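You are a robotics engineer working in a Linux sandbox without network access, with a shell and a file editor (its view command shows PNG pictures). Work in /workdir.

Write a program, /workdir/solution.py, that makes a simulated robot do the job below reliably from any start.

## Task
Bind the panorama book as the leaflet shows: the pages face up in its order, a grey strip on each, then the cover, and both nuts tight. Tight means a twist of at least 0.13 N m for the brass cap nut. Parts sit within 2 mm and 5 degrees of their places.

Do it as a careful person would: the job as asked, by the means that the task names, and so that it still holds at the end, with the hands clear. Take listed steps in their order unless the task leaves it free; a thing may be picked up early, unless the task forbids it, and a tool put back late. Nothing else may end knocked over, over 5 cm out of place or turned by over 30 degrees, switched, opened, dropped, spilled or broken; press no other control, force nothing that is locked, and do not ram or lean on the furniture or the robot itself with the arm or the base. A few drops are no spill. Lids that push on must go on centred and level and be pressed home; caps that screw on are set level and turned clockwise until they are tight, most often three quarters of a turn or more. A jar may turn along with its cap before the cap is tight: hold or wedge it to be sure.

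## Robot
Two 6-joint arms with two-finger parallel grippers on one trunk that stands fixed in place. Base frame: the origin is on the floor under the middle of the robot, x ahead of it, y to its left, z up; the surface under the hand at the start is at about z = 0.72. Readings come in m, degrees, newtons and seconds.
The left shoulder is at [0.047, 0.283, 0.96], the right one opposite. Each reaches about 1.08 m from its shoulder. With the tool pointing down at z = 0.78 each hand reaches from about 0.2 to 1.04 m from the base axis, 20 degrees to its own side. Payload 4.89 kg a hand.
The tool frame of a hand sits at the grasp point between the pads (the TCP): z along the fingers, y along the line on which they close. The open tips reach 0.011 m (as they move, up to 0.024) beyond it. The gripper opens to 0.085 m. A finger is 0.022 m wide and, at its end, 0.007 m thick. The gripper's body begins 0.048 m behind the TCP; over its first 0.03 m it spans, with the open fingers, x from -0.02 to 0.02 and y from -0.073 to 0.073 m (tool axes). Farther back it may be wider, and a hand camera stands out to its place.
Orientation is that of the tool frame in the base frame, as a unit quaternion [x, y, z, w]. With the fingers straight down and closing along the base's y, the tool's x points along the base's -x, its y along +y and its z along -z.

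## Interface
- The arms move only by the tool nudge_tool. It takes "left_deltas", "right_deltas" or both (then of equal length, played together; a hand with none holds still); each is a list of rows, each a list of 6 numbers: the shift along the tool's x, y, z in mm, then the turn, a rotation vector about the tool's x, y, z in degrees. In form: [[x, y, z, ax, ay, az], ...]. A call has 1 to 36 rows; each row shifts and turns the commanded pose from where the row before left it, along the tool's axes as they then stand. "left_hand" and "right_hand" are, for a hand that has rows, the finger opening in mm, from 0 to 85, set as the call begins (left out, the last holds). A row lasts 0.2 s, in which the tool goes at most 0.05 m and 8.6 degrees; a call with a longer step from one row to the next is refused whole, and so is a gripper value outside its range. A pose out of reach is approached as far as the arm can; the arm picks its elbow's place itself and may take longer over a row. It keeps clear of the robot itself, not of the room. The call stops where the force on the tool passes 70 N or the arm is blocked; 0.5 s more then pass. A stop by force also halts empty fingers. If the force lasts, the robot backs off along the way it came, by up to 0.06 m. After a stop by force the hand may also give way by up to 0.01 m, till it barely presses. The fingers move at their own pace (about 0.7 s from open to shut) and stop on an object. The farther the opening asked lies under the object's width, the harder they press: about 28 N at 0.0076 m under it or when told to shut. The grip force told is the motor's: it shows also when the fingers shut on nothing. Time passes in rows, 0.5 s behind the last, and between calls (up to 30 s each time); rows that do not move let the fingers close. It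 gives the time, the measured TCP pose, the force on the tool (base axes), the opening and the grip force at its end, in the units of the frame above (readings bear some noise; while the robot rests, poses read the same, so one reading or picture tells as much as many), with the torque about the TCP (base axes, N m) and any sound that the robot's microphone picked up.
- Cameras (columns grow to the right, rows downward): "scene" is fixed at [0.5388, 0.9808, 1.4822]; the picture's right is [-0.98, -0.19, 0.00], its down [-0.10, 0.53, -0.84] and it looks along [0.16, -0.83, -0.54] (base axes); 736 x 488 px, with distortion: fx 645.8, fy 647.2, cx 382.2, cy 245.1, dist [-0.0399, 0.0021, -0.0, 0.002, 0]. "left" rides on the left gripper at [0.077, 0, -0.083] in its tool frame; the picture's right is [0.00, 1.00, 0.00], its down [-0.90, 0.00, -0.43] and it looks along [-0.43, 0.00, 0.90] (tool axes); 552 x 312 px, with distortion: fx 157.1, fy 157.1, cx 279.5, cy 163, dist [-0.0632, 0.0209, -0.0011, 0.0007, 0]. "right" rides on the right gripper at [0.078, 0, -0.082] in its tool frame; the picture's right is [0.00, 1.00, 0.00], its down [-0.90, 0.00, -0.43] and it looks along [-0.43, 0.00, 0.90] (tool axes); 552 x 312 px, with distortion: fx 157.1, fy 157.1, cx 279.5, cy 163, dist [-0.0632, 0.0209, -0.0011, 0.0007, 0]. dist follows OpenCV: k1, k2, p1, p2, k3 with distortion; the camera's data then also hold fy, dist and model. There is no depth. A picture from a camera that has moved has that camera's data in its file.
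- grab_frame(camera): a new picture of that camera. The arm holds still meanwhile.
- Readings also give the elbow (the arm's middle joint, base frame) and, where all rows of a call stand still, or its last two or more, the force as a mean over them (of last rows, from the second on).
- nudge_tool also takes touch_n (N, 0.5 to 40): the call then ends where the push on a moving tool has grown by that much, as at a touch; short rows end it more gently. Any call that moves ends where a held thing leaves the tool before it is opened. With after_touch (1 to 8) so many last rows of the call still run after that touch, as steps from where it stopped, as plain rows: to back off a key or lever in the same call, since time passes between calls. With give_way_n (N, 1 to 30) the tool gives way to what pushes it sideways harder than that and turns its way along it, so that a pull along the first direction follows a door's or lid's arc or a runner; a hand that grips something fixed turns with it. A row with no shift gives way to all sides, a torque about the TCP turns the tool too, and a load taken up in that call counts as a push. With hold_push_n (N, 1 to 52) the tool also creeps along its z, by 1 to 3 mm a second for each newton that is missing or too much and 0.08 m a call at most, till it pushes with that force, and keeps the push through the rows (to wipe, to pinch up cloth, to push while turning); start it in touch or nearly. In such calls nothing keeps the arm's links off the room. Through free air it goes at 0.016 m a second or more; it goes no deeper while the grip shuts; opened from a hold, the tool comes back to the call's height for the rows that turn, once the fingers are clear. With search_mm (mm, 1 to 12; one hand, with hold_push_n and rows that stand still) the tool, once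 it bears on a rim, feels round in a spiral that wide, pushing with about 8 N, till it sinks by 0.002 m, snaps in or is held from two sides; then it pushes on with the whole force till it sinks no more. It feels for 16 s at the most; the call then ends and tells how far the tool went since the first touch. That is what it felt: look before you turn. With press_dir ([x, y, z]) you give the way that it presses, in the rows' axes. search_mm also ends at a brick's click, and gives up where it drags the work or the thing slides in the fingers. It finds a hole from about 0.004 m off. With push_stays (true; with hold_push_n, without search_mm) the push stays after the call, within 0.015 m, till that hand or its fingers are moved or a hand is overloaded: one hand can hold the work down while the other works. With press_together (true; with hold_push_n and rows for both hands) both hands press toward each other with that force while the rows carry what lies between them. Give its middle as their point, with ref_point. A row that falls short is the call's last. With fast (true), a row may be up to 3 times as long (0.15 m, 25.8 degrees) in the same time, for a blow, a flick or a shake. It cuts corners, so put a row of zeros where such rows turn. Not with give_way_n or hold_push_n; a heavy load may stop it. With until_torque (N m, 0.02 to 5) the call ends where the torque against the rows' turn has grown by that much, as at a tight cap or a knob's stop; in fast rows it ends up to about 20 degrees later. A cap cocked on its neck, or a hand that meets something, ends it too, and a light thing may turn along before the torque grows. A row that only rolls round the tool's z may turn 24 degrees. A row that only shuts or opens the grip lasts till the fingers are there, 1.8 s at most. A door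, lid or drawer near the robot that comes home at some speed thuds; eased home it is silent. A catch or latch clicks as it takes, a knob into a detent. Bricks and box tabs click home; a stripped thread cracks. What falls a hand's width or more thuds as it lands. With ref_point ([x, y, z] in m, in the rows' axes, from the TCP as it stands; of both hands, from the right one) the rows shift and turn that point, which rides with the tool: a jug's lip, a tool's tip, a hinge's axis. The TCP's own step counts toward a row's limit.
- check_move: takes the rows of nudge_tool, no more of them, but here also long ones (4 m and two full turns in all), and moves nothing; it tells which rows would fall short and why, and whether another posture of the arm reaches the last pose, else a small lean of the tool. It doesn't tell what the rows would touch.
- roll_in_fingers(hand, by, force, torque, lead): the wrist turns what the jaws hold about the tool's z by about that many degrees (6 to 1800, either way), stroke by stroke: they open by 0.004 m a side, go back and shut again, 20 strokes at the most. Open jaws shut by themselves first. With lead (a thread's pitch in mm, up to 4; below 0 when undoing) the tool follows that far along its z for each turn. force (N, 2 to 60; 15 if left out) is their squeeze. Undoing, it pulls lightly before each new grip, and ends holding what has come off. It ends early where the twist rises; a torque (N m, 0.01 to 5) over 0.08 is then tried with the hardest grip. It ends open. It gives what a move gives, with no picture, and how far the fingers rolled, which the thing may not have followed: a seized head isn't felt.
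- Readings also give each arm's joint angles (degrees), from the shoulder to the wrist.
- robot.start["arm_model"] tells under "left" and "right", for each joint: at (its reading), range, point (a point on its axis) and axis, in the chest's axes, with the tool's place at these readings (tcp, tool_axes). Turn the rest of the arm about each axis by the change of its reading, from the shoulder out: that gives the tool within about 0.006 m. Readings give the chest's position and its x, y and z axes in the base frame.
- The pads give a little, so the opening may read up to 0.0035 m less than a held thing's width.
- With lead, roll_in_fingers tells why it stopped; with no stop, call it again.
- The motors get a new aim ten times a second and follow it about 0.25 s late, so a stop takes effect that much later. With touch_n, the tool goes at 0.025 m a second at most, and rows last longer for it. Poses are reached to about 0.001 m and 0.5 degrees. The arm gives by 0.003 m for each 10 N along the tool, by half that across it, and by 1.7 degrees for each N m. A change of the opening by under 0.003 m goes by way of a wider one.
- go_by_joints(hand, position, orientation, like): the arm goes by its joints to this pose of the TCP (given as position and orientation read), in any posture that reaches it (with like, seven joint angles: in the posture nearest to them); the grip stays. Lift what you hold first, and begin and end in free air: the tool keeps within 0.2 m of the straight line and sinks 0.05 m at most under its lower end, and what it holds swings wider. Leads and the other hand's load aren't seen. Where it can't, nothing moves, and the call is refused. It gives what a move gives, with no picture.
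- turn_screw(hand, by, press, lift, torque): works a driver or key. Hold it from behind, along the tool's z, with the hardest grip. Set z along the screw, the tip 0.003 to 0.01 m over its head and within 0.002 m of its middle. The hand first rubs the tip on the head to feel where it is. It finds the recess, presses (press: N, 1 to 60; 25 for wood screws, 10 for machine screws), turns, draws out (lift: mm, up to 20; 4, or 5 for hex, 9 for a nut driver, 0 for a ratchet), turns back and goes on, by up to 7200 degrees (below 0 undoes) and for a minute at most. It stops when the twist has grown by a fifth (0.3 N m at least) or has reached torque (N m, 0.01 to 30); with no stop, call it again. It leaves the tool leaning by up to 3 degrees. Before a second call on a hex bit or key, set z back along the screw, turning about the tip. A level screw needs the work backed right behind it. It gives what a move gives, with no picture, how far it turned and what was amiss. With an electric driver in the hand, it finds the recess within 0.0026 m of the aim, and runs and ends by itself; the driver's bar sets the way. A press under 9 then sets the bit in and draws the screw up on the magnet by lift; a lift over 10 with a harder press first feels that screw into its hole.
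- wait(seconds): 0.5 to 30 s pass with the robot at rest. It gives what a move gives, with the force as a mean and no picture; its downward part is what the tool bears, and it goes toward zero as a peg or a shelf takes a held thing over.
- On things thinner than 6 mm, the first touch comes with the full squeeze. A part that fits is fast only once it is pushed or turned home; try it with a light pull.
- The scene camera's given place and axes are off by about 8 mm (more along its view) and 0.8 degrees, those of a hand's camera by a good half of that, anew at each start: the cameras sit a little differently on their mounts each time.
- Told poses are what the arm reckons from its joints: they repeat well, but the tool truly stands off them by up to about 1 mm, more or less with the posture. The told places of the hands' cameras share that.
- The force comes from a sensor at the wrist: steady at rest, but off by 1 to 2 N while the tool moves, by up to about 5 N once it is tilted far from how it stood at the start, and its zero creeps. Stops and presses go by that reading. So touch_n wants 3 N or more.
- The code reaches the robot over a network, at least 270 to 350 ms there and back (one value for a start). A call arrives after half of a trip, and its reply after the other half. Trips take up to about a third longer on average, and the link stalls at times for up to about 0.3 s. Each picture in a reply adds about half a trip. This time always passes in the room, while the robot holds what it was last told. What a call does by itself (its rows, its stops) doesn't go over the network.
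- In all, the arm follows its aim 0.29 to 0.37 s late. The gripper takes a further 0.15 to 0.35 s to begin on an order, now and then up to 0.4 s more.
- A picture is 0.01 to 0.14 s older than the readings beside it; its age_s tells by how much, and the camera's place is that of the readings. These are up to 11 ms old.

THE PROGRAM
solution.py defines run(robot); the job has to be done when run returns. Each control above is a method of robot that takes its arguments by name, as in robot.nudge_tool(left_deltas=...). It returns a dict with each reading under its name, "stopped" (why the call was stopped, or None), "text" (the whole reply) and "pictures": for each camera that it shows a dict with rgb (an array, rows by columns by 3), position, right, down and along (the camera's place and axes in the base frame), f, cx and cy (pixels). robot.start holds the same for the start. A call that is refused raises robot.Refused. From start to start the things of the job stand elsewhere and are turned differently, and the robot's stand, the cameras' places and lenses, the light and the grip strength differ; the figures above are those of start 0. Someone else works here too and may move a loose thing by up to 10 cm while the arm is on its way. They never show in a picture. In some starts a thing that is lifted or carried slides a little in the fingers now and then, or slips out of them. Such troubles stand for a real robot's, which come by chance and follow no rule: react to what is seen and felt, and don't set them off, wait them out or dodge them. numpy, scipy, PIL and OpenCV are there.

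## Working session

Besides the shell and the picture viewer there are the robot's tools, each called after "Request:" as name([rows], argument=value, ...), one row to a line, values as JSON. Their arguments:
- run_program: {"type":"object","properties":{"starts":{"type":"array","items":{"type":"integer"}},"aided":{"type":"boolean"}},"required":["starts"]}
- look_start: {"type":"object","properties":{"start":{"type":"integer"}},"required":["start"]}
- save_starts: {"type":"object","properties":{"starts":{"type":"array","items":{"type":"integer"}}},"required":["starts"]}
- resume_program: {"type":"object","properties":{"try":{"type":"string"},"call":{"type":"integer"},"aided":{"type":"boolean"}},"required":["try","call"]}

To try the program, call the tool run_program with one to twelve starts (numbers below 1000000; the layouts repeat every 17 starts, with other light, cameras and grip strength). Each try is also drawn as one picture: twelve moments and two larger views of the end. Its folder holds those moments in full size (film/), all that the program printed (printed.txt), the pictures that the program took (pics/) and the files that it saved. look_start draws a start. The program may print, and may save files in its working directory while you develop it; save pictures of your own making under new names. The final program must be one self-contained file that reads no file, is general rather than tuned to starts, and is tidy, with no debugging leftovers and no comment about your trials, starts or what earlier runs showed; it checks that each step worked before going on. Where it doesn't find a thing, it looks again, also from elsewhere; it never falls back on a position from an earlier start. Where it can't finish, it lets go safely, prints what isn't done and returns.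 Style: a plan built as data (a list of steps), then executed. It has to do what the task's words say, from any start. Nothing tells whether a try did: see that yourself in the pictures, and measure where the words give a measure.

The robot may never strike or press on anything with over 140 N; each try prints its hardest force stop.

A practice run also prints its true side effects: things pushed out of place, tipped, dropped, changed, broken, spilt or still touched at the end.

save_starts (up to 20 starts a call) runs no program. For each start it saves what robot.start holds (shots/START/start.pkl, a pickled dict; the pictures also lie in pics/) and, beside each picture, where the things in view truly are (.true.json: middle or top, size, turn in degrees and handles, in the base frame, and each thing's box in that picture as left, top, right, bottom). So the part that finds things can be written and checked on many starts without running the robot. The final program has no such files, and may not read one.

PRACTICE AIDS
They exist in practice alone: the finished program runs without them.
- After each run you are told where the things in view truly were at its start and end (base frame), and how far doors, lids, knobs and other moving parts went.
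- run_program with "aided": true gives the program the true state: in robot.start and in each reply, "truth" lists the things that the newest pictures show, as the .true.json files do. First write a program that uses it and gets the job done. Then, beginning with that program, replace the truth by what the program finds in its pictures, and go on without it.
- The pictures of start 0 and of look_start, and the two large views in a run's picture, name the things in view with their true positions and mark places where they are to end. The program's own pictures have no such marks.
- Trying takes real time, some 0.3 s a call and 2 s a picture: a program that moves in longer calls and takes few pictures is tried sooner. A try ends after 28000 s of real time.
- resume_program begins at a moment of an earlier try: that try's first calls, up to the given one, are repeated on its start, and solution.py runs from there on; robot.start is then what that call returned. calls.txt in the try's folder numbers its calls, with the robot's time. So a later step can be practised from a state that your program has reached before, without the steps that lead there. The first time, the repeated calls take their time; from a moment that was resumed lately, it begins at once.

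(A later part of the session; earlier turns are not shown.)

```bash
cd /workdir; ls; ls src dev runs; wc -l src/*; cat src/10_base.py src/20_camera.py
```

```text
dev
pics
runs
shots
solution.py
src
start0
v
dev:
cache
collect.py
ds.py
e1.py
e2.py
exp_base.py
map.py
mk.py
mount0.pkl
mount3.pkl
mount5.pkl
mount6.pkl
rec.py
rl.py
sheet.py
t1.py
t10.py
t11.py
t12.py
t13.py
t14.py
t15.py
t16.py
t2.py
t3.py
t4.py
t5.py
t6.py
t7.py
t8.py
t9.py
v0.py

runs:
002_start1
003_start0
004_start0
005_start0
005_start3
005_start5
005_start6
006_start22
007_start17
007_start18
007_start19
007_start20
007_start21
007_start23
007_start24
007_start25
008_start26
008_start27
008_start28
008_start29
008_start30
008_start31
008_start32
008_start33
009_start2
010_start2
011_start2
012_start2

src:
10_base.py
20_camera.py
30_shapes.py
35_scene.py
40_arm.py
45_grasps.py
50_job.py
  109 src/10_base.py
  247 src/20_camera.py
  247 src/30_shapes.py
  190 src/35_scene.py
  132 src/40_arm.py
  127 src/45_grasps.py
  218 src/50_job.py
 1270 total
"""Binds the panorama book: five pages with a strip on each, the cover, two cap nuts.

The hand cameras are calibrated on the spot, the loose parts are found by colour and measured by
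fitting their edges, and each step of PLAN is then picked, threaded on the posts and checked.
Lengths are in mm and poses are 4 x 4 matrices in the base frame unless said otherwise.
"""
import copy
import itertools
from dataclasses import dataclass, field
from functools import cached_property

import cv2
import numpy as np
from scipy.optimize import least_squares
from scipy.spatial.transform import Rotation

PAGE_ORDER = ("red", "yellow", "green", "blue", "purple")
PLAN = ([{"do": "thread", "part": part} for page in PAGE_ORDER for part in (page, "strip")]
        + [{"do": "thread", "part": "cover"},
           {"do": "screw", "part": "nut", "post": 0},
           {"do": "screw", "part": "nut", "post": 1}])

TABLE = 720.0
UP = np.array([0.0, 0.0, 1.0])


class Trouble(Exception):
    """A step did not work out as it should."""


# ---------------------------------------------------------------------------------- geometry

def pose(position=(0, 0, 0), axes=None):
    matrix = np.eye(4)
    matrix[:3, 3] = position
    if axes is not None:
        matrix[:3, :3] = axes
    return matrix


def turn(axis, degrees):
    return pose(axes=Rotation.from_euler(axis, degrees, degrees=True).as_matrix())


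def twist(vector):
    """The pose for a shift and a rotation vector (radians)."""
    return pose(vector[:3], Rotation.from_rotvec(vector[3:6]).as_matrix())


def untwist(matrix):
    return np.r_[matrix[:3, 3], Rotation.from_matrix(matrix[:3, :3]).as_rotvec()]


def inverse(matrix):
    return pose(-matrix[:3, :3].T @ matrix[:3, 3], matrix[:3, :3].T)


def apply(matrix, points):
    return np.asarray(points, float) @ matrix[:3, :3].T + matrix[:3, 3]


def shifted(matrix, shift):
    return pose(shift) @ matrix


def unit(vectors):
    return vectors / np.maximum(np.linalg.norm(vectors, axis=-1, keepdims=True), 1e-12)


def wrap(degrees):
    return (degrees + 180.0) % 360.0 - 180.0


def heading(matrix):
    return np.degrees(np.arctan2(matrix[1, 0], matrix[0, 0]))


def slope(matrix):
    """Angle between the pose's z axis and the vertical, whichever way up."""
    return np.degrees(np.arccos(min(1.0, abs(matrix[2, 2]))))


def lattice(*axes):
    return np.stack(np.meshgrid(*axes, indexing="ij"), -1).reshape(-1, len(axes)).astype(float)


def corners(box):
    return lattice(box[0:2], box[2:4], box[4:6])


FINGERS_DOWN = turn("y", 180)


def tool_pose(position, yaw, lean=(0.0, 0.0)):
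    """Fingers down, turned by yaw, then leant by a level rotation vector (radians)."""
    return twist(np.r_[position, lean, 0.0]) @ turn("z", yaw) @ FINGERS_DOWN


def yaw_and_lean(tool):
    axis = np.cross(-UP, tool[:3, 2])
    lean = unit(axis) * np.arccos(np.clip(-tool[2, 2], -1, 1))
    return heading(twist(np.r_[0, 0, 0, -lean]) @ tool @ FINGERS_DOWN), lean[:2]


def tip_reach(opening):
    """How far the finger tips stand beyond the TCP; they swing forward as they close."""
    return float(np.interp(opening, (0, 16, 26, 40, 48, 56, 63, 70, 78, 85),
                           (24.0, 24.3, 23.8, 22.5, 21.3, 19.8, 18.2, 16.3, 13.6, 10.8)))


# ----------------------------------------------------------------------------------- cameras

def told_pose(picture):
    axes = Rotation.from_matrix(np.c_[picture["right"], picture["down"], picture["along"]])
    return pose(np.array(picture["position"]) * 1000, axes.as_matrix())


def sample(image, pixels, order=cv2.INTER_LINEAR):
    """The image at an array of pixel places (two axes or more); zero outside it."""
    flat = np.asarray(pixels, np.float32).reshape(len(pixels), -1, 2)
    values = cv2.remap(image, flat[..., 0], flat[..., 1], order)
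    return values.reshape(pixels.shape[:-1] + image.shape[2:])


def peak(curves):
    """Place of each curve's maximum, to a fraction of a step."""
    rows = np.arange(len(curves))
    best = np.clip(curves.argmax(1), 1, curves.shape[1] - 2)
    left, middle, right = (curves[rows, best + k] for k in (-1, 0, 1))
    return best + np.clip(0.5 * (left - right) / np.minimum(left - 2 * middle + right, -1e-9), -1, 1)


def tamed(misfits):
    """Misfits rescaled so that the large ones count little in a sum of squares."""
    return np.sign(misfits) * np.sqrt(np.log1p(misfits ** 2))


class Camera:
    """A hand camera. `told` is its place on the tool as told; `fix` takes that to the true one."""

    def __init__(self, picture, tool):
        self.told = inverse(tool) @ told_pose(picture)
        self.fix, self.tone = np.eye(4), np.zeros(3)
        self.focal = np.array([picture["f"], picture["fy"]])
        self.centre = np.array([picture["cx"], picture["cy"]])
        self.dist = picture["dist"]
        self.shape = picture["rgb"].shape[:2]
        grid = lattice(range(self.shape[0]), range(self.shape[1]))[:, ::-1].reshape(*self.shape, 2)
        self.rays = np.dstack([(grid - self.centre) / self.focal, np.ones(self.shape)])
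        for _ in range(12):
            self.rays[..., :2] -= 0.7 * (self.pixels(self.rays) - grid) / self.focal

    @property
    def mount(self):
        return self.told @ self.fix

    def pixels(self, points):
        """Where points, given in the camera's own frame, appear."""
        k1, k2, p1, p2, k3 = self.dist
        depth = np.maximum(points[..., 2], 1.0)
        x, y = points[..., 0] / depth, points[..., 1] / depth
        r = np.minimum(x * x + y * y, 9.0)
        gain = 1 + r * (k1 + r * (k2 + r * k3))
        return self.centre + self.focal * np.stack([x * gain + 2 * p1 * x * y + p2 * (r + 2 * x * x),
                                                    y * gain + 2 * p2 * x * y + p1 * (r + 2 * y * y)], -1)

    def clear_of_gripper(self, opening):
        """1 where the picture shows the room, 0 where it shows the gripper."""
        clear = np.ones(self.shape, np.uint8)
        tip, half = tip_reach(opening), opening / 2
        shapes = [corners((-20, 20, -42, 42, -80, -62))]
        for side in (-1, 1):
            shapes.append(corners((-11.5, 11.5, half - 0.3, half + 9, tip - 40, tip + 0.5)) * (1, side, 1))
            shapes.append(np.r_[corners((-15, 15, half + 3, half + 20, tip - 45, tip - 24)),
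                                corners((-20, 20, 8, 66, -72, -60))] * (1, side, 1))
        for shape in shapes:
            outline = self.pixels(apply(inverse(self.mount), shape))
            cv2.fillConvexPoly(clear, cv2.convexHull(outline.round().astype(np.int32)), 0)
        clear[[0, -1]] = clear[:, [0, -1]] = 0
        return cv2.erode(clear, np.ones((3, 3), np.uint8)).astype(np.float32)

    def finger_edges(self, views, reach):
        """Points on the edges of the open fingers, where the pictures show them, and the normals."""
        image = np.median([view.rgb.mean(2) for view in views], 0).astype(np.float32)
        half = np.mean([view.opening for view in views]) / 2
        tip = tip_reach(2 * half)
        edges = [edge for y in (-half, half) for edge in (
            ((7, y, tip), (-7, y, tip), (0, 0, 1)), ((-11, y, tip - 6), (-11, y, tip - 34), (-1, 0, 0)))]
        points = np.vstack([np.linspace(a, b, 8) for a, b, _ in edges])
        along = np.repeat([unit(np.subtract(b, a)) for a, b, _ in edges], 8, 0)
        outward = np.repeat([out for _, _, out in edges], 8, 0)
        places, normals = edge_normals(lambda p: self.pixels(apply(inverse(self.mount), p)), points, along, outward)
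        steps = np.arange(-reach - 1, reach + 1.01, 0.25)
        profiles = sample(image, places[:, None] + steps[:, None] * normals[:, None], cv2.INTER_CUBIC)
        found = steps[2] + 0.25 * peak(profiles[:, 4:] - profiles[:, :-4])
        return points, places + found[:, None] * normals, normals

    def calibrate(self, views):
        """Finds the camera's true place from spots that two pictures share and from the fingers."""
        told = np.array([view.told for view in views])
        terms = np.vstack([np.c_[axes[:3, :3] @ self.told[:3, :3].T, np.eye(3)[:, :2]] for axes in told])
        spans = np.hstack([view.told[:3, 3] - view.reading for view in views])
        self.told = pose(np.linalg.lstsq(terms, spans, rcond=None)[0][:3], self.told[:3, :3])
        state = np.zeros(6)
        for reach in (9, 4, 2):
            if reach > 2:
                first, second, rays, partners = shared_spots(views)
            points, places, normals = self.finger_edges(views, reach)

            def misfit(x):
                poses = told @ twist(x)
                skew = unit(np.cross(np.einsum("nij,nj->ni", poses[first, :3, :3], rays),
                                     np.einsum("nij,nj->ni", poses[second, :3, :3], partners)))
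                gaps = np.sum(skew * (poses[first, :3, 3] - poses[second, :3, 3]), 1)
                fingers = np.sum((self.pixels(apply(inverse(self.told @ twist(x)), points)) - places) * normals, 1)
                return np.r_[tamed(gaps / 0.3) * np.sqrt(60 / len(gaps)), tamed(fingers / (0.25 * reach)) * 2,
                             x / (12, 12, 12, 0.02, 0.02, 0.02)]

            state = least_squares(misfit, state, x_scale=(1, 1, 1, 0.005, 0.005, 0.005)).x
            self.fix = twist(state)
        for view in views:
            view.clear = self.clear_of_gripper(view.opening)
        self.tone = table_tone(views)


def edge_normals(project, points, along, outward):
    """Pixels of points on edges, and the edges' outward normals in the picture."""
    places = project(points)
    normals = unit(project(points + 0.1 * along) - places)[:, ::-1] * (1, -1)
    return places, normals * np.sign(np.sum(normals * (project(points + 0.1 * outward) - places), 1))[:, None]


def shared_spots(views):
    """Marked spots of the table that pairs of views both show: the two views, and a ray in each."""
    centre = np.mean([view.pose[:3, 3] for view in views], 0)
    size = 600
    origin = np.array([centre[0] - size / 2, centre[1] - size / 2, TABLE + 15])
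    ground = (origin + lattice(range(size), range(size), [0])).reshape(size, size, 3)
    maps, masks = [], []
    for view in views:
        pixels = view.project(ground)
        maps.append(sample(view.rgb.mean(2), pixels, cv2.INTER_CUBIC))
        near = np.linalg.norm(ground[..., :2] - view.pose[:2, 3], axis=-1) < 200
        mask = (sample(view.clear, pixels) > 0.99) & near & (pixels[..., 1] < 230)
        masks.append(cv2.erode(mask.astype(np.uint8), np.ones((15, 15), np.uint8)))
    pairs = []
    for i, j in itertools.permutations(range(len(views)), 2):
        both = masks[i] & masks[j]
        if both.sum() < 3000:
            continue
        a, b = (np.clip(maps[k] * 100 / maps[k][both > 0].mean(), 0, 255).astype(np.uint8) for k in (i, j))
        spots = cv2.goodFeaturesToTrack(a, 40, 0.03, 8, mask=both, blockSize=5)
        if spots is None:
            continue
        there, found, _ = cv2.calcOpticalFlowPyrLK(a, b, spots, None, winSize=(11, 11), maxLevel=2)
        back, again, _ = cv2.calcOpticalFlowPyrLK(b, a, there, None, winSize=(11, 11), maxLevel=2)
        for k in np.flatnonzero(found[:, 0] & again[:, 0] & (np.linalg.norm(back - spots, axis=2)[:, 0] < 0.3)):
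            pairs.append([i, j] + [apply(inverse(views[n].pose), origin + (spot[k, 0, 1], spot[k, 0, 0], 0))
                                   for n, spot in ((i, spots), (j, there))])
    if len(pairs) < 30:
        raise Trouble("the pictures share too little to calibrate the camera")
    return [np.array(column) for column in zip(*pairs)]


# Each colour runs from a dull to a vivid shade of (log red/green, log blue/green), has a spread
# round that line, and a log brightness. All are taken relative to the table top.
COLOURS = {
    "table": ((-0.05, 0.08), (0.06, -0.10), 0.025, -0.05),
    "wood": ((-0.08, -0.02), (0.02, -0.24), 0.025, 0.35),
    "white": ((-0.22, 0.18), (-0.18, 0.10), 0.035, 0.75),
    "grey": ((-0.20, 0.20), (-0.26, 0.28), 0.040, -0.05),
    "leather": ((0.24, 0.02), (0.44, -0.27), 0.050, -0.10),
    "red": ((0.60, 0.14), (1.00, 0.12), 0.090, -0.10),
    "yellow": ((-0.03, -0.46), (-0.01, -1.20), 0.070, 0.25),
    "green": ((-0.55, -0.13), (-1.05, -0.38), 0.090, -0.10),
    "blue": ((-0.46, 0.62), (-0.75, 0.82), 0.070, 0.00),
    "purple": ((0.06, 0.65), (0.23, 1.03), 0.080, 0.10),
}
LAYER = {colour: index for index, colour in enumerate([*COLOURS, "ground"])}


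def log_colours(rgb):
    red, green, blue = np.moveaxis(np.log(rgb + 4), -1, 0)
    return np.stack([red - green, blue - green, (red + green + blue) / 3], -1)


def table_tone(views):
    """The colour that most of the table under the views has."""
    tones = []
    for view in views:
        pixels = view.project(lattice(*(np.arange(-150, 151, 10) + c for c in view.pose[:2, 3]), [TABLE]))[None]
        tones.append(log_colours(sample(view.rgb, pixels)[sample(view.clear, pixels) > 0.99]))
    tones = np.vstack(tones)
    tones = tones[(np.abs(tones[:, 0] - 0.28) < 0.18) & (np.abs(tones[:, 1] + 0.28) < 0.22)]
    if len(tones) < 100:
        raise Trouble("the table is not in view")
    tone = np.median(tones, 0)
    for _ in range(3):
        tone = np.median(tones[(tones[:, 2] < tone[2] + 0.2) & (tones[:, 2] > tone[2] - 0.4)
                               & (tones[:, 0] + tones[:, 1] > tone[0] + tone[1] - 0.06)], 0)
    return tone


class View:
    """One picture of a hand camera."""

    def __init__(self, picture, camera, opening, reading):
        self.camera, self.opening, self.reading = camera, opening, reading
        self.told = told_pose(picture)
        self.rgb = picture["rgb"].astype(np.float32)
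        self.clear = camera.clear_of_gripper(opening)

    @property
    def pose(self):
        return self.told @ self.camera.fix

    @property
    def tool(self):
        return self.pose @ inverse(self.camera.mount)

    def project(self, points):
        return self.camera.pixels(apply(inverse(self.pose), points))

    def shows(self, place, box):
        """Which pixels look into a box that is given in the frame `place`."""
        frame = inverse(place) @ self.pose
        near, far = 0.0, np.inf
        for axis in range(3):
            pace = np.float32(self.camera.rays @ frame[axis, :3] + 1e-9)
            first, second = ((bound - frame[axis, 3]) / pace for bound in box[2 * axis:2 * axis + 2])
            near, far = np.maximum(near, np.minimum(first, second)), np.minimum(far, np.maximum(first, second))
        return near < far

    def without(self, pixels):
        """The same view, with these pixels left out of account."""
        view = copy.copy(self)
        view.layers, view.clear = self.layers, self.clear * ~pixels
        return view

    @cached_property
    def layers(self):
        """For each LAYER, one under the other, how surely each pixel has that colour (0 to 255)."""
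        tones = log_colours(cv2.GaussianBlur(self.rgb, (0, 0), 0.6)) - np.float32(self.camera.tone)
        chroma, brightness = tones[..., :2], tones[..., 2]
        odds = []
        for dull, vivid, spread, level in COLOURS.values():
            line, offset = np.float32(np.subtract(vivid, dull)), chroma - np.float32(dull)
            offset -= np.clip(offset @ line / (line @ line), 0, 1)[..., None] * line
            misfit = (offset ** 2).sum(2) / spread ** 2 + np.maximum((brightness - level) / 0.3, (level - brightness) / 0.55) ** 2
            odds.append((1 + misfit / 8) ** -4)
        total = sum(odds) + 1e-3 + 0.05 * (brightness < -1)
        return np.vstack([(255 * layer / total).astype(np.uint8) for layer in odds + [odds[0] + odds[1]]])

    def colour_at(self, pixels, layer):
        rows = np.clip(pixels[..., 1], 0, len(self.rgb) - 1) + len(self.rgb) * layer
        return sample(self.layers, np.stack([pixels[..., 0], rows], -1)) / 255
```

```bash
cd /workdir; cat src/30_shapes.py
```

```text
# ------------------------------------------------------------------------------------ shapes
# A part's frame lies in the middle of its underside: x along its length, y toward its holes.

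HALF_LENGTH, HALF_WIDTH = 70.0, 28.0
HOLE_X, HOLE_Y, HOLE_RADIUS = 45.0, 20.0, 3.25
PAGE, HINGE, STRIP, COVER, NUT = 5.5, 2.0, 3.5, 4.0, 11.5
NUT_RADIUS, POST_RADIUS, POST = 9.0, 2.5, 39.0
BED = 20.0
RESTS = ("rest", "short rest")
OPPONENTS = np.array([(1, -1, 0), (0, -1, 1), (0.13, 0.13, 0.13)]).T


def line(colour, start, end, z, drop=0.0, rim=True, spacing=7.0):
    """Edge points, with the named colour to the left of the way from start to end.

    A row holds: point, direction, outward normal, height of the side that shares its colour, radius (of an
    upright rod), colour layer, and whether the colour ends there.
    """
    start, end = np.r_[start, z][:3], np.r_[end, z][:3]
    count = max(5, round(np.linalg.norm(end - start) / spacing))
    along = unit(end - start)
    return [np.r_[start + (end - start) * (k + 0.5) / count, along, unit(np.cross(along, UP)), drop, 0, LAYER[colour], rim]
            for k in range(count)]


def chain(colour, points, z, drop=0.0, **options):
    return [row for a, b in zip(points, points[1:]) for row in line(colour, a, b, z, drop, **options)]


def frame(colour, x, y0, y1, z, drop=0.0, **options):
    return chain(colour, [(-x, y0), (x, y0), (x, y1), (-x, y1), (-x, y0)], z, drop, **options)


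def circle(colour, centre, radius, z, drop=0.0, count=8, rim=True):
    """Edge points round a disc, or round a hole if the radius is negative."""
    angles = np.arange(count) * 2 * np.pi / count
    return [np.r_[np.r_[centre, z] + radius * out, np.cross(UP, out), out, drop, 0, LAYER[colour], rim]
            for out in np.c_[np.cos(angles), np.sin(angles), 0 * angles]]


def holes(colour, y, z):
    return [row for x in (-HOLE_X, HOLE_X) for row in circle(colour, (x, y), -HOLE_RADIUS, z, rim=False)]


def posts():
    sides = [np.r_[x, HOLE_Y, z, UP, 0, 0, 0, 0, side * POST_RADIUS, LAYER["yellow"], 0]
             for x in (-HOLE_X, HOLE_X) for side in (-1, 1) for z in np.linspace(4, POST - 1, 14)]
    return sides + [row for x in (-HOLE_X, HOLE_X) for row in circle("yellow", (x, HOLE_Y), POST_RADIUS, POST, rim=False)]


class Shape:
    """What is known of a kind of thing: its solids, its edges and how it may lie."""

    def __init__(self, solids, edges, levels, play, marks=(), insets=(2.5,), ground="ground", half_turn=False):
        self.solids, self.levels, self.half_turn = solids, levels, half_turn
        self.play = np.r_[play[:3], np.radians(play[3:])]
        rows = np.array(edges)
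        self.points, self.along, self.outward = rows[:, 0:3], rows[:, 3:6], rows[:, 6:9]
        self.drop, self.radius, self.layer, self.rim = rows[:, 9], rows[:, 10], rows[:, 11].astype(int), rows[:, 12] > 0
        points, outward, layer = self.points[self.rim], self.outward[self.rim], self.layer[self.rim]
        inside = np.vstack([points - inset * outward for inset in insets])
        outside = np.vstack([points + (inset + 2) * outward for inset in insets])
        layer = np.tile(layer, len(insets))
        spots = [(inside, layer, 1.0), (inside, LAYER[ground], -0.7), (outside, layer, -0.6)]
        spots += [(np.linspace(a, b, 8), LAYER[colour], weight) for colour, a, b, weight in marks]
        self.spots = np.vstack([p for p, _, _ in spots])
        self.spot_layer = np.hstack([np.broadcast_to(k, len(p)) for p, k, _ in spots])
        self.spot_weight = np.hstack([np.full(len(p), w) for p, _, w in spots]) / len(inside)
        self.inside = slice(len(inside))
        self.corners = np.vstack([corners(box) for box in solids])
        self.top = self.corners[:, 2].max()

    def outline(self, place, view):
        """The edge points that make the shape's outline in a view, and their outward normals."""
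        sight = apply(inverse(place), view.pose[:3, 3]) - self.points
        outward = self.outward + np.sign(self.radius)[:, None] * unit(np.cross(sight, UP))
        lit = self.rim & (self.outward @ place[2, :3] > 0.35)
        lowered = np.where(lit, self.points[:, 2], self.drop) * (np.sum(sight * self.outward, 1) > 0)
        return self.points + np.abs(self.radius)[:, None] * outward - lowered[:, None] * UP, outward


LOOSE = dict(levels=(1, 9, 18), play=(4, 4, 5, 12, 5, 4))
X, Y = HALF_LENGTH, HALF_WIDTH


def page_shape(colour):
    edges = (frame(colour, X, -Y, 10, PAGE, PAGE / 2) + holes("white", HOLE_Y, HINGE)
             + chain("white", [(X, 10), (X, Y), (-X, Y), (-X, 10)], HINGE)
             + frame(colour, 62, -23, 5, PAGE, rim=False, spacing=12))
    return Shape([(-X, X, -Y, 10, 0, PAGE), (-X, X, 10, Y, 0, HINGE)], edges, **LOOSE)


def rest_shape(half):
    return Shape([(-75, 75, -half, half, 0, 8), (-60, -52, -half, half, 8, 17), (52, 60, -half, half, 8, 17)],
                 frame("wood", 75, -half, half, 8, 8, spacing=12), (0,), (4, 4, 0, 0, 0, 3),
                 [(colour, (x, -half + 22, 8), (x, half - 22, 8), weight)
                  for x in (-45, -15, 15, 45) for colour, weight in (("wood", 1.5), ("table", -1.5))],
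                 insets=(3, 10), ground="table", half_turn=True)


SHAPES = {colour: page_shape(colour) for colour in PAGE_ORDER}
SHAPES["strip"] = Shape([(-X, X, -8, 8, 0, STRIP)], frame("grey", X, -8, 8, STRIP, spacing=5.5) + holes("grey", 0, STRIP),
                        marks=[("grey", (x, -0.5, STRIP), (x, 0.5, STRIP), -0.2) for x in (-HOLE_X, HOLE_X)], half_turn=True, **LOOSE)
SHAPES["cover"] = Shape([(-X, X, -Y, Y, 0, COVER)], frame("leather", X, -Y, Y, COVER, COVER) + holes("leather", HOLE_Y, COVER),
                        marks=[("leather", (-40, y, COVER), (40, y, COVER), np.sign(y)) for y in (-11, -7, 9, 13)], **LOOSE)
SHAPES["nut"] = Shape([(-NUT_RADIUS, NUT_RADIUS, -NUT_RADIUS, NUT_RADIUS, 0, NUT)],
                      circle("yellow", (0, 0), NUT_RADIUS, NUT, NUT / 2, 20), (0, 8), (3, 3, 0, 0, 0, 0), insets=(3,))
SHAPES["book"] = Shape([(-X - 11, X + 11, -35, 35, -BED, 0), (-X - 11, -X, -35, 35, 0, 10), (X, X + 11, -35, 35, 0, 10)]
                       + [(x - 2.5, x + 2.5, HOLE_Y - 2.5, HOLE_Y + 2.5, 0, POST) for x in (-HOLE_X, HOLE_X)],
                       frame("leather", X, -Y, Y, 0, COVER / 2) + posts(), (BED,), (3, 3, 1, 0, 0, 3),
                       [("wood", (x, -25, 6), (x, 25, 6), 1) for x in (-76, 76)]
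                       + [("yellow", (x, HOLE_Y, POST - 9), (x, HOLE_Y, POST - 1), 3) for x in (-HOLE_X, HOLE_X)], ground="table")
SHAPES["rest"] = rest_shape(125)
SHAPES["short rest"] = rest_shape(115)
SHAPES["leaflet"] = Shape([(-215, 215, z * 0.47 - 4, 190, 0, z + 15) for z in range(0, 260, 15)], line("white", (-210, 0), (210, 0), 0, spacing=12), (0,), (8, 4, 0, 0, 0, 2), insets=(4,))


@dataclass(eq=False)
class Thing:
    kind: str
    pose: np.ndarray
    score: float = 0.0
    closeups: tuple = ()

    @property
    def shape(self):
        return SHAPES[self.kind]

    @property
    def centre(self):
        return apply(self.pose, (0, 0, self.shape.top / 2))


# ------------------------------------------------------------------------- finding the things

def best_views(thing, views, count=4):
    """The views that show most of a thing, from nearest by, each with a weight."""
    points = apply(thing.pose, thing.shape.points)
    rated = []
    for view in views:
        shown = sample(view.clear, view.project(points)[None]).mean()
        sight = view.pose[:3, 3] - points.mean(0)
        if shown > 0.3 and np.hypot(*sight[:2]) < 60 + 1.3 * sight[2]:
            rated.append((shown * sight[2] / np.linalg.norm(sight) ** 2, view))
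    return sorted(rated, key=lambda pair: -pair[0])[:count]


def spot_values(shape, places, rated):
    """For each of several poses and each spot of the shape: how well it is seen, and in its colour."""
    points = np.einsum("pij,nj->pni", places[:, :3, :3], shape.spots) + places[:, None, :3, 3]
    seen = coloured = 0.0
    for weight, view in rated:
        pixels = view.project(points)
        shown = weight * sample(view.clear, pixels)
        seen, coloured = seen + shown, coloured + shown * view.colour_at(pixels, shape.spot_layer)
    return seen / rated[0][0], coloured / (seen + 0.02 * rated[0][0])


def rate(thing, views):
    """How much of the thing the views can show, and how well that matches (1 at best)."""
    rated = best_views(thing, views)
    if not rated:
        return 0.0, 0.0
    shape = thing.shape
    seen, values = (row[0] for row in spot_values(shape, thing.pose[None], rated))
    shown = np.mean(seen[shape.inside] > 0.3)
    return shown, values @ shape.spot_weight / max(shown, 0.5)


def settle(thing, views, spread=1.0, rounds=10):
    """Moves a thing to where its colours match best, by random search."""
    rated, shape = best_views(thing, views), thing.shape
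    if not rated:
        return thing
    chance = np.random.default_rng(0)
    mean, play = np.zeros(6), shape.play * spread
    for _ in range(rounds):
        trials = mean + play * np.r_[np.zeros((1, 6)), chance.normal(size=(59, 6))]
        places = np.tile(np.eye(4), (len(trials), 1, 1))
        places[:, :3, :3], places[:, :3, 3] = Rotation.from_rotvec(trials[:, 3:]).as_matrix(), trials[:, :3]
        places = thing.pose @ places
        lowest = (places[:, 2, :3] @ shape.corners.T).min(1) + places[:, 2, 3]
        scores = spot_values(shape, places, rated)[1] @ shape.spot_weight - 0.03 * np.maximum(0, TABLE - 1 - lowest)
        elite = trials[np.argsort(-scores)[:10]]
        play = 0.45 * play + 0.55 * np.sqrt(np.mean((elite - (mean + elite.mean(0)) / 2) ** 2, 0))
        mean = elite.mean(0)
    return Thing(thing.kind, thing.pose @ twist(mean))


def find_edges(shape, place, view, reach):
    """Points of the shape's outline, where the picture shows them, their normals and weights."""
    points, outward = shape.outline(place, view)
    places, normals = edge_normals(lambda p: view.project(apply(place, p)), points, shape.along, outward)
    steps = np.arange(-reach - 2, reach + 2.01, 0.5)
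    pixels = places[:, None] + steps[:, None] * normals[:, None]
    shades = sample(view.rgb, pixels, cv2.INTER_CUBIC)
    shades /= shades.mean(1, keepdims=True) + 4
    change = np.linalg.norm((shades[:, 6:-2] - shades[:, 2:-6]) @ OPPONENTS, axis=2)
    colour = view.colour_at(pixels, shape.layer[:, None])
    ending = np.where(shape.rim[:, None], np.maximum(colour[:, :-8] - colour[:, 8:], 0), 0.7)
    nearness = np.exp(-0.5 * (steps[4:-4] / reach) ** 2)
    best = (np.sqrt(change) * ending * nearness).argmax(1)
    rows = np.arange(len(best))
    found = peak(change * (np.abs(np.arange(change.shape[1]) - best[:, None]) <= 2))
    weights = ending[rows, best] * np.minimum(change[rows, best] / 0.12, 1) * (np.abs(steps[4] + 0.5 * found) < reach - 0.4)
    places = places + (steps[4] + 0.5 * found)[:, None] * normals
    weights *= sample(view.clear, places[None])[0] > 0.99
    keep = weights > 0.2
    return points[keep], places[keep], normals[keep], weights[keep]


def fit_edges(shape, place, views, play=None, reaches=(4, 2.5, 2)):
    """The pose, near the given one, at which the shape's edges lie on those in the pictures."""
    play = shape.play if play is None else play
    state = np.zeros(6)
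    for reach in reaches:
        found = [(view, *find_edges(shape, place @ twist(state * play), view, reach)) for view in views]

        def misfit(x):
            moved = place @ twist(x * play)
            gaps = [weights * tamed(np.sum((view.project(apply(moved, points)) - places) * normals, 1) / (0.25 * reach))
                    for view, points, places, normals, weights in found]
            return np.hstack([gap * np.sqrt(25 / max(len(gap), 25)) for gap in gaps] + [x / 2])

        state = least_squares(misfit, state, max_nfev=12).x
    return place @ twist(state * play)


def edges_met(shape, place, view):
    """How many of the shape's edge points lie right on an edge in the picture."""
    points, places, normals, weights = find_edges(shape, place, view, 2)
    return weights @ np.exp(-(np.sum((view.project(apply(place, points)) - places) * normals, 1) / 0.6) ** 2)


def measure(thing, views, spread=1.0):
    """The thing as the views show it, searched for round the given pose."""
    if spread:
        thing = settle(thing, views, spread)
    shape, chosen = thing.shape, [view for _, view in best_views(thing, views)]
    place = fit_edges(shape, thing.pose, chosen)
    if shape.play[3] and apply(place, shape.corners * (1, 1, 0))[:, 2].max() < TABLE + 4:
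        flat = pose(np.r_[place[:2, 3], TABLE]) @ turn("z", heading(place))
        place = fit_edges(shape, flat, chosen, shape.play * (1, 1, 0, 0, 0, 1))
    thing = Thing(thing.kind, place)
    thing.score = rate(thing, views)[1]
    return thing
```

```bash
cd /workdir; cat src/35_scene.py src/40_arm.py
```

```text
def measure_anew(guess, views):
    """As measure, but also trying what the guess is easily mistaken for."""
    def likelihood(candidate):
        return candidate.score - 0.002 * slope(candidate.pose) + 0.12 * (candidate.kind == "rest")

    thing = measure(guess, views)
    kind, rivals = thing.kind, []
    if kind in ("cover", "book") or (kind in PAGE_ORDER and thing.score < 0.6):
        rivals.append(Thing(kind, thing.pose @ turn("z", 180)))
    if kind in RESTS:
        rivals += [Thing(other, thing.pose @ pose((0, y, 0))) for other in RESTS for y in (-10, 10) if other != kind]
    if thing.score < 0.75 and thing.shape.play[3]:
        level = pose(thing.pose[:3, 3] + UP * 3) @ turn("z", heading(thing.pose))
        rivals += [Thing(kind, level @ turn("x", roll)) for roll in (-50, -22, 22, 50)]
        rivals += [Thing(kind, thing.pose @ pose((x, 0, 0))) for x in ((-30, -15, 0, 15, 30) if kind == "strip" else (0,))]
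    return max([thing] + [measure(rival, views) for rival in rivals], key=likelihood)


class Chart:
    """What the views show, laid out on level planes over the table, one map for each colour."""

    CELL, MARGIN, BORDER = 2.0, 280.0, 115

    def __init__(self, views):
        places = np.array([view.pose[:2, 3] for view in views])
        self.views, self.planes = views, {}
        self.origin = places.min(0) - self.MARGIN
        self.size = np.ceil((np.ptp(places, axis=0) + 2 * self.MARGIN) / self.CELL).astype(int)
        self.cells = self.origin + self.CELL * lattice(*map(range, self.size)).reshape(*self.size, 2)
        self.open = np.ones(self.size, np.uint8)

    def pixels(self, points):
        return ((points[..., :2] - self.origin) / self.CELL)[..., ::-1]

    def plane(self, height):
        if height not in self.planes:
            maps, total = np.zeros((len(LAYER), *self.size), np.float32), np.zeros(self.size, np.float32)
            for view in self.views:
                corner = ((view.pose[:2, 3] - self.MARGIN - self.origin) / self.CELL).astype(int)
                window = tuple(slice(c, c + int(2 * self.MARGIN / self.CELL)) for c in corner)
                cells = self.cells[window]
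                pixels = view.project(np.dstack([cells, np.full(cells.shape[:2], height)])).astype(np.float32)
                slant = np.linalg.norm(cells - view.pose[:2, 3], axis=2) / (view.pose[2, 3] - height)
                weight = (sample(view.clear, pixels) * np.exp(-3 * slant ** 2)).astype(np.float32)
                total[window] += weight
                for layer, colour in zip(maps, np.split(view.layers, len(LAYER))):
                    layer[window] += weight * sample(colour, pixels)
            self.planes[height] = maps / (255 * (total + 1e-3))
        return self.planes[height] * self.open

    def close(self, thing):
        """Takes the thing's patch out of the maps."""
        cv2.fillConvexPoly(self.open, cv2.convexHull(self.pixels(footprint(thing, 2)).round().astype(np.int32)), 0)

    def table(self):
        """A map of as much of the table as the views show: how far inside its edge each cell lies."""
        ground = cv2.blur(self.plane(TABLE)[LAYER["ground"]], (3, 3)) > 0.6
        ground = cv2.morphologyEx(ground.astype(np.uint8), cv2.MORPH_OPEN, np.ones((9, 9), np.uint8))
        parts = cv2.findContours(cv2.dilate(ground, np.ones((41, 41), np.uint8)), cv2.RETR_EXTERNAL, cv2.CHAIN_APPROX_NONE)[0]
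        ground &= cv2.fillPoly(np.zeros_like(ground), [max(parts, key=cv2.contourArea)], 1)
        top = cv2.fillConvexPoly(np.zeros_like(ground), cv2.convexHull(cv2.findNonZero(ground)), 1)
        return cv2.distanceTransform(top, cv2.DIST_L2, 3) * self.CELL

    def best_guess(self, kind):
        """The level pose at which a kind of thing matches the maps best."""
        shape, best = SHAPES[kind], Thing(kind, np.eye(4))
        width = np.ptp(shape.points, axis=0)[:2].min()
        stride = 1 if kind in ("strip", "nut") else 3 if kind in RESTS else 2
        yaws = {"nut": (0,), "leaflet": range(-120, -59, 2)}.get(kind, range(0, 180 if shape.half_turn else 360, 4))
        for level in shape.levels:
            maps = self.plane(TABLE + min((0, 5, 13, 22), key=lambda z: abs(z - level - np.median(shape.spots[:, 2]))))
            around = cv2.blur(maps[shape.layer[0]], (int(width / self.CELL) + 3,) * 2)[::stride, ::stride]
            seeds = np.argwhere(around > min(0.6 * around.max(), 0.4)) * stride
            if around.max() < 0.06:
                continue
            maps = np.pad(maps, ((0, 0), (0, self.BORDER), (0, self.BORDER)))
            steps = np.array([maps.shape[2], 1])
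            for yaw, narrowing in itertools.product(yaws, (1, 0.7) if shape.play[3] and level else (1,)):
                offsets = (apply(turn("z", yaw), shape.spots * (1, narrowing, 1))[:, :2] / self.CELL).round().astype(int)
                spots = offsets @ steps + shape.spot_layer * maps[0].size
                scores = maps.ravel()[(seeds @ steps)[:, None] + spots] @ np.float32(shape.spot_weight)
                if scores.max() > best.score:
                    place = pose(np.r_[self.cells[tuple(seeds[scores.argmax()])], TABLE + level]) @ turn("z", yaw)
                    best = Thing(kind, place, scores.max())
        return best


def footprint(thing, margin=0.0):
    points = thing.shape.corners
    return apply(thing.pose, points + margin * np.sign(points - points.mean(0)) * (1, 1, 0))


def overlap(thing, other):
    """The share of a thing's rim that lies over or under the other thing."""
    points = apply(inverse(other.pose) @ thing.pose, thing.shape.spots[thing.shape.inside])[:, :2]
    box = other.shape.corners[:, :2]
    return np.mean(np.all((points > box.min(0)) & (points < box.max(0)), 1))


# Kinds that are searched for together, how many of them at most, and the match that is enough.
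SEARCH = (((*PAGE_ORDER, "cover"), 6, 0.5), (("strip",), 6, 0.25), (("nut",), 3, 0.4), (RESTS, 4, 0.35))
HIDING = {"book": (np.eye(4), (-HALF_LENGTH, HALF_LENGTH, -HALF_WIDTH, HALF_WIDTH, 0, POST + 4)),
          "leaflet": (turn("x", -25), (-225, 225, -5, 10, -5, 310))}


class Scene:
    """The things on the table, as last seen."""

    def __init__(self, views):
        self.things, self.fixed, self.bound = [], {}, []
        self.overview = Chart(views)
        self.table = self.overview.table()
        for kind in ("leaflet", "book"):
            shown = self.masked(views)
            chart, found = Chart(shown), []
            for _ in range(2):
                guess = chart.best_guess(kind)
                if guess.score > 0.3:
                    found.append(measure_anew(guess, shown))
                    chart.close(guess)
            if any(thing.score > 0.45 for thing in found):
                self.fixed[kind] = max(found, key=lambda thing: thing.score)

    def of_kind(self, kind):
        return [thing for thing in self.things if thing.kind == kind]

    def inside_table(self, points):
        return sample(self.table, self.overview.pixels(points))

    def masked(self, views):
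        """The views, less what lies off the table and what the book or the leaflet hides."""
        masked = []
        for view in views:
            rays = view.camera.rays @ view.pose[:3, :3].T
            ground = view.pose[:3, 3] + rays * (view.pose[2, 3] - TABLE) / np.maximum(-rays[..., 2:], 1e-3)
            hidden = self.inside_table(ground) < 3
            for kind, thing in self.fixed.items():
                hidden |= view.shows(thing.pose @ HIDING[kind][0], HIDING[kind][1])
            masked.append(view.without(hidden))
        return masked

    def update(self, views):
        """Checks the known things against the views and adds what else they show."""
        views = self.masked(views)
        chart, things = Chart(views), []
        for kinds, count, enough in SEARCH:
            sure, doubtful, unseen = [], [], []
            for thing in (thing for thing in self.things if thing.kind in kinds):
                shown, score = rate(thing, views)
                if shown < 0.6:
                    unseen.append(thing)
                elif score > (0.7 * thing.score if thing.kind in RESTS else 0.68):
                    sure.append(thing)
                elif score > 0.6 * enough:
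                    doubtful.append(measure(thing, views, 0.5))
            for thing in sure + unseen:
                chart.close(thing)
            sure += self.search(chart, kinds, count - len(sure), enough, sure + unseen, [thing.kind for thing in sure])
            for thing in [thing for thing in doubtful if thing.score > 0.8 * enough] + unseen:
                if not any(overlap(thing, other) > 0.5 if kinds[0] not in PAGE_ORDER else other.kind == thing.kind for other in sure):
                    sure.append(thing)
                    chart.close(thing)
            things += sure
        self.things = things

    def search(self, chart, kinds, count, enough, known, settled):
        """Up to `count` more things of these kinds, the best matches first."""
        single = kinds[0] in PAGE_ORDER
        guesses = {kind: chart.best_guess(kind) for kind in kinds if not (single and kind in settled + self.bound)}
        found = []
        for _ in range(count + 3):
            guess = max(guesses.values(), key=lambda thing: thing.score, default=None)
            if guess is None or guess.score < 0.15 or len(found) >= count:
                break
            thing = measure_anew(guess, chart.views)
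            if thing.score > enough and all(overlap(thing, other) < (0.1 if thing.kind == "nut" else 0.6) for other in known + found):
                found.append(thing)
                chart.close(thing)
                if single:
                    del guesses[thing.kind]
            elif single:
                del guesses[guess.kind]
                continue
            else:
                chart.close(guess)
            guesses = {kind: chart.best_guess(kind) if overlap(old, guess) > 0.1 or not single else old
                       for kind, old in guesses.items()}
        return found
# -------------------------------------------------------------------------------------- arms

WRIST_LIMIT = 168.0


class Arm:
    """One arm with its gripper and camera. `aim` follows the pose that the arm is told."""

    def __init__(self, robot, side):
        self.robot, self.side, self.reading = robot, side, robot.start
        model = robot.start["arm_model"][side]
        joints = (np.array(model["point"]) + robot.start["chest position"]) * 1000
        across = np.array(model["axis"][1])
        links = np.diff(joints[2:5], axis=0)
        self.base = joints[0]
        self.span = np.linalg.norm(links - np.outer(links @ across, across), axis=1).sum()
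        self.offset = (joints[5] - joints[0]) @ across
        self.wrist_link = abs((joints[6] - joints[5]) @ model["axis"][5])
        self.hand_length = np.linalg.norm((np.array(model["tcp"]) - model["point"][6]) * 1000) + self.wrist_link
        self.aim = self.measured()
        self.camera = Camera(robot.start["pictures"][side], self.aim)

    def measured(self):
        axes = Rotation.from_quat(self.reading[self.side + "_orientation"]).as_matrix()
        return pose(np.array(self.reading[self.side + "_position"]) * 1000, axes)

    @property
    def opening(self):
        return self.reading[self.side + "_gripper_width"] * 1000

    @property
    def force(self):
        return np.array(self.reading.get(self.side + "_mean force", self.reading[self.side + "_wrist_force"]))

    def posture(self, tool):
        """Spare reach, turn of the last joint, bearing of the arm and the two wrist centres."""
        along = tool[:3, 2]
        outer = tool[:3, 3] - self.hand_length * along
        ray = (outer - self.base)[:2]
        bearing = np.arctan2(ray[1], ray[0]) - np.arcsin(self.offset / np.linalg.norm(ray))
        ahead = np.array([np.cos(bearing), np.sin(bearing), 0.0])
        across = np.array([-ahead[1], ahead[0], 0.0])
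        link = unit(np.array([-along[2] * across[1], along[2] * across[0],
                              along[0] * across[1] - along[1] * across[0]]))
        inner = outer - self.wrist_link * link
        spare = self.span - np.hypot((inner - self.base) @ ahead, inner[2] - self.base[2])
        roll = np.degrees(np.arctan2(-link @ tool[:3, 1], -link @ tool[:3, 0]))
        return spare, roll, np.degrees(bearing), inner, outer

    def reaches(self, tool, spare=3.0):
        room, roll = self.posture(tool)[:2]
        return room >= spare and abs(roll) <= WRIST_LIMIT

    def outward(self, point):
        return unit(np.r_[(point - self.base)[:2], 0.0])

    def drawn_in(self, tool, spare=3.0):
        """The pose, moved toward the shoulder as far as it takes to be within reach."""
        for _ in range(4):
            lack = spare - self.posture(tool)[0]
            if lack > 0:
                tool = shifted(tool, -lack * self.outward(tool[:3, 3]))
        return tool

    def between(self, start, end, step, angle):
        """Poses from start to end; the wrist turns the way that its joint allows."""
        ends = []
        for tool in (start, end):
            yaw, lean = yaw_and_lean(tool)
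            _, roll, bearing = self.posture(tool)[:3]
            ends.append(np.r_[tool[:3, 3], roll + bearing + wrap(yaw - roll - bearing), lean])
        change = ends[1] - ends[0]
        swing = np.hypot(change[3], np.degrees(np.linalg.norm(change[4:])))
        count = max(1, int(np.ceil(max(np.linalg.norm(change[:3]) / step, swing / angle))))
        states = (ends[0] + change * i / count for i in range(1, count))
        return [self.drawn_in(tool_pose(s[:3], s[3], s[4:]), 1.0) for s in states] + [end]

    def path(self, *targets, step=44.0):
        poses = [self.aim]
        for target in targets:
            poses += self.between(poses[-1], target, step, 7.5)
        return poses

    def follow(self, path, opening=None, **options):
        """Goes along the poses. Returns why the arm stopped short, or None."""
        if opening is not None:
            options[self.side + "_hand"] = float(np.clip(opening, 0, 85))
        while len(path) > 1:
            part, path = path[:37], path[36:]
            steps = [untwist(inverse(a) @ b) for a, b in zip(part, part[1:])]
            options[self.side + "_deltas"] = [np.r_[s[:3], np.degrees(s[3:])].tolist() for s in steps]
            self.reading = self.robot.nudge_tool(**options)
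            self.aim = part[-1]
            if self.reading["stopped"] or np.linalg.norm((self.measured() - self.aim)[:3, 3]) > 8:
                self.aim = self.measured()
                return self.reading["stopped"] or "fell short"
        return None

    def move(self, *targets, opening=None, step=44.0):
        path = self.path(*targets, step=step)
        reason = self.follow(path + path[-1:], opening)
        if reason:
            raise Trouble(f"the {self.side} arm stopped: {reason}")

    def feel(self, target, slow=8.0, force=3.5):
        """Goes straight to the target, the last mm slowly. Tells whether it touched something."""
        way = (target - self.aim)[:3, 3]
        near = shifted(target, -unit(way) * min(slow, np.linalg.norm(way)))
        if self.follow(self.path(near, step=4.0) + self.between(near, target, 1.0, 2.0), touch_n=force) is None:
            return False
        self.aim = shifted(target, unit(way) * (unit(way) @ (self.measured() - target)[:3, 3]))
        return True

    def grip(self, opening):
        self.move(opening=opening)

    def look(self):
        picture = self.robot.grab_frame(camera=self.side)["pictures"][self.side]
        view = View(picture, self.camera, self.opening, self.measured()[:3, 3])
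        self.aim = self.aim @ twist(0.3 * untwist(inverse(self.aim) @ view.tool))
        return view

    def home_in(self, target, points):
        """Corrects the pose until these points of the tool frame stand over their places."""
        for tolerance in np.linspace(0.35, 0.6, 7):
            view = self.look()
            errors = apply(view.tool, points) - apply(target, points)
            if np.linalg.norm(errors[:, :2], axis=1).max() < tolerance and np.abs(errors[:, 2]).max() < 1.2:
                break
            self.move(self.aim @ inverse(view.tool) @ target)
        print("  home in %.2f" % tolerance, errors.round(1).tolist())  # DEV
        return view
```

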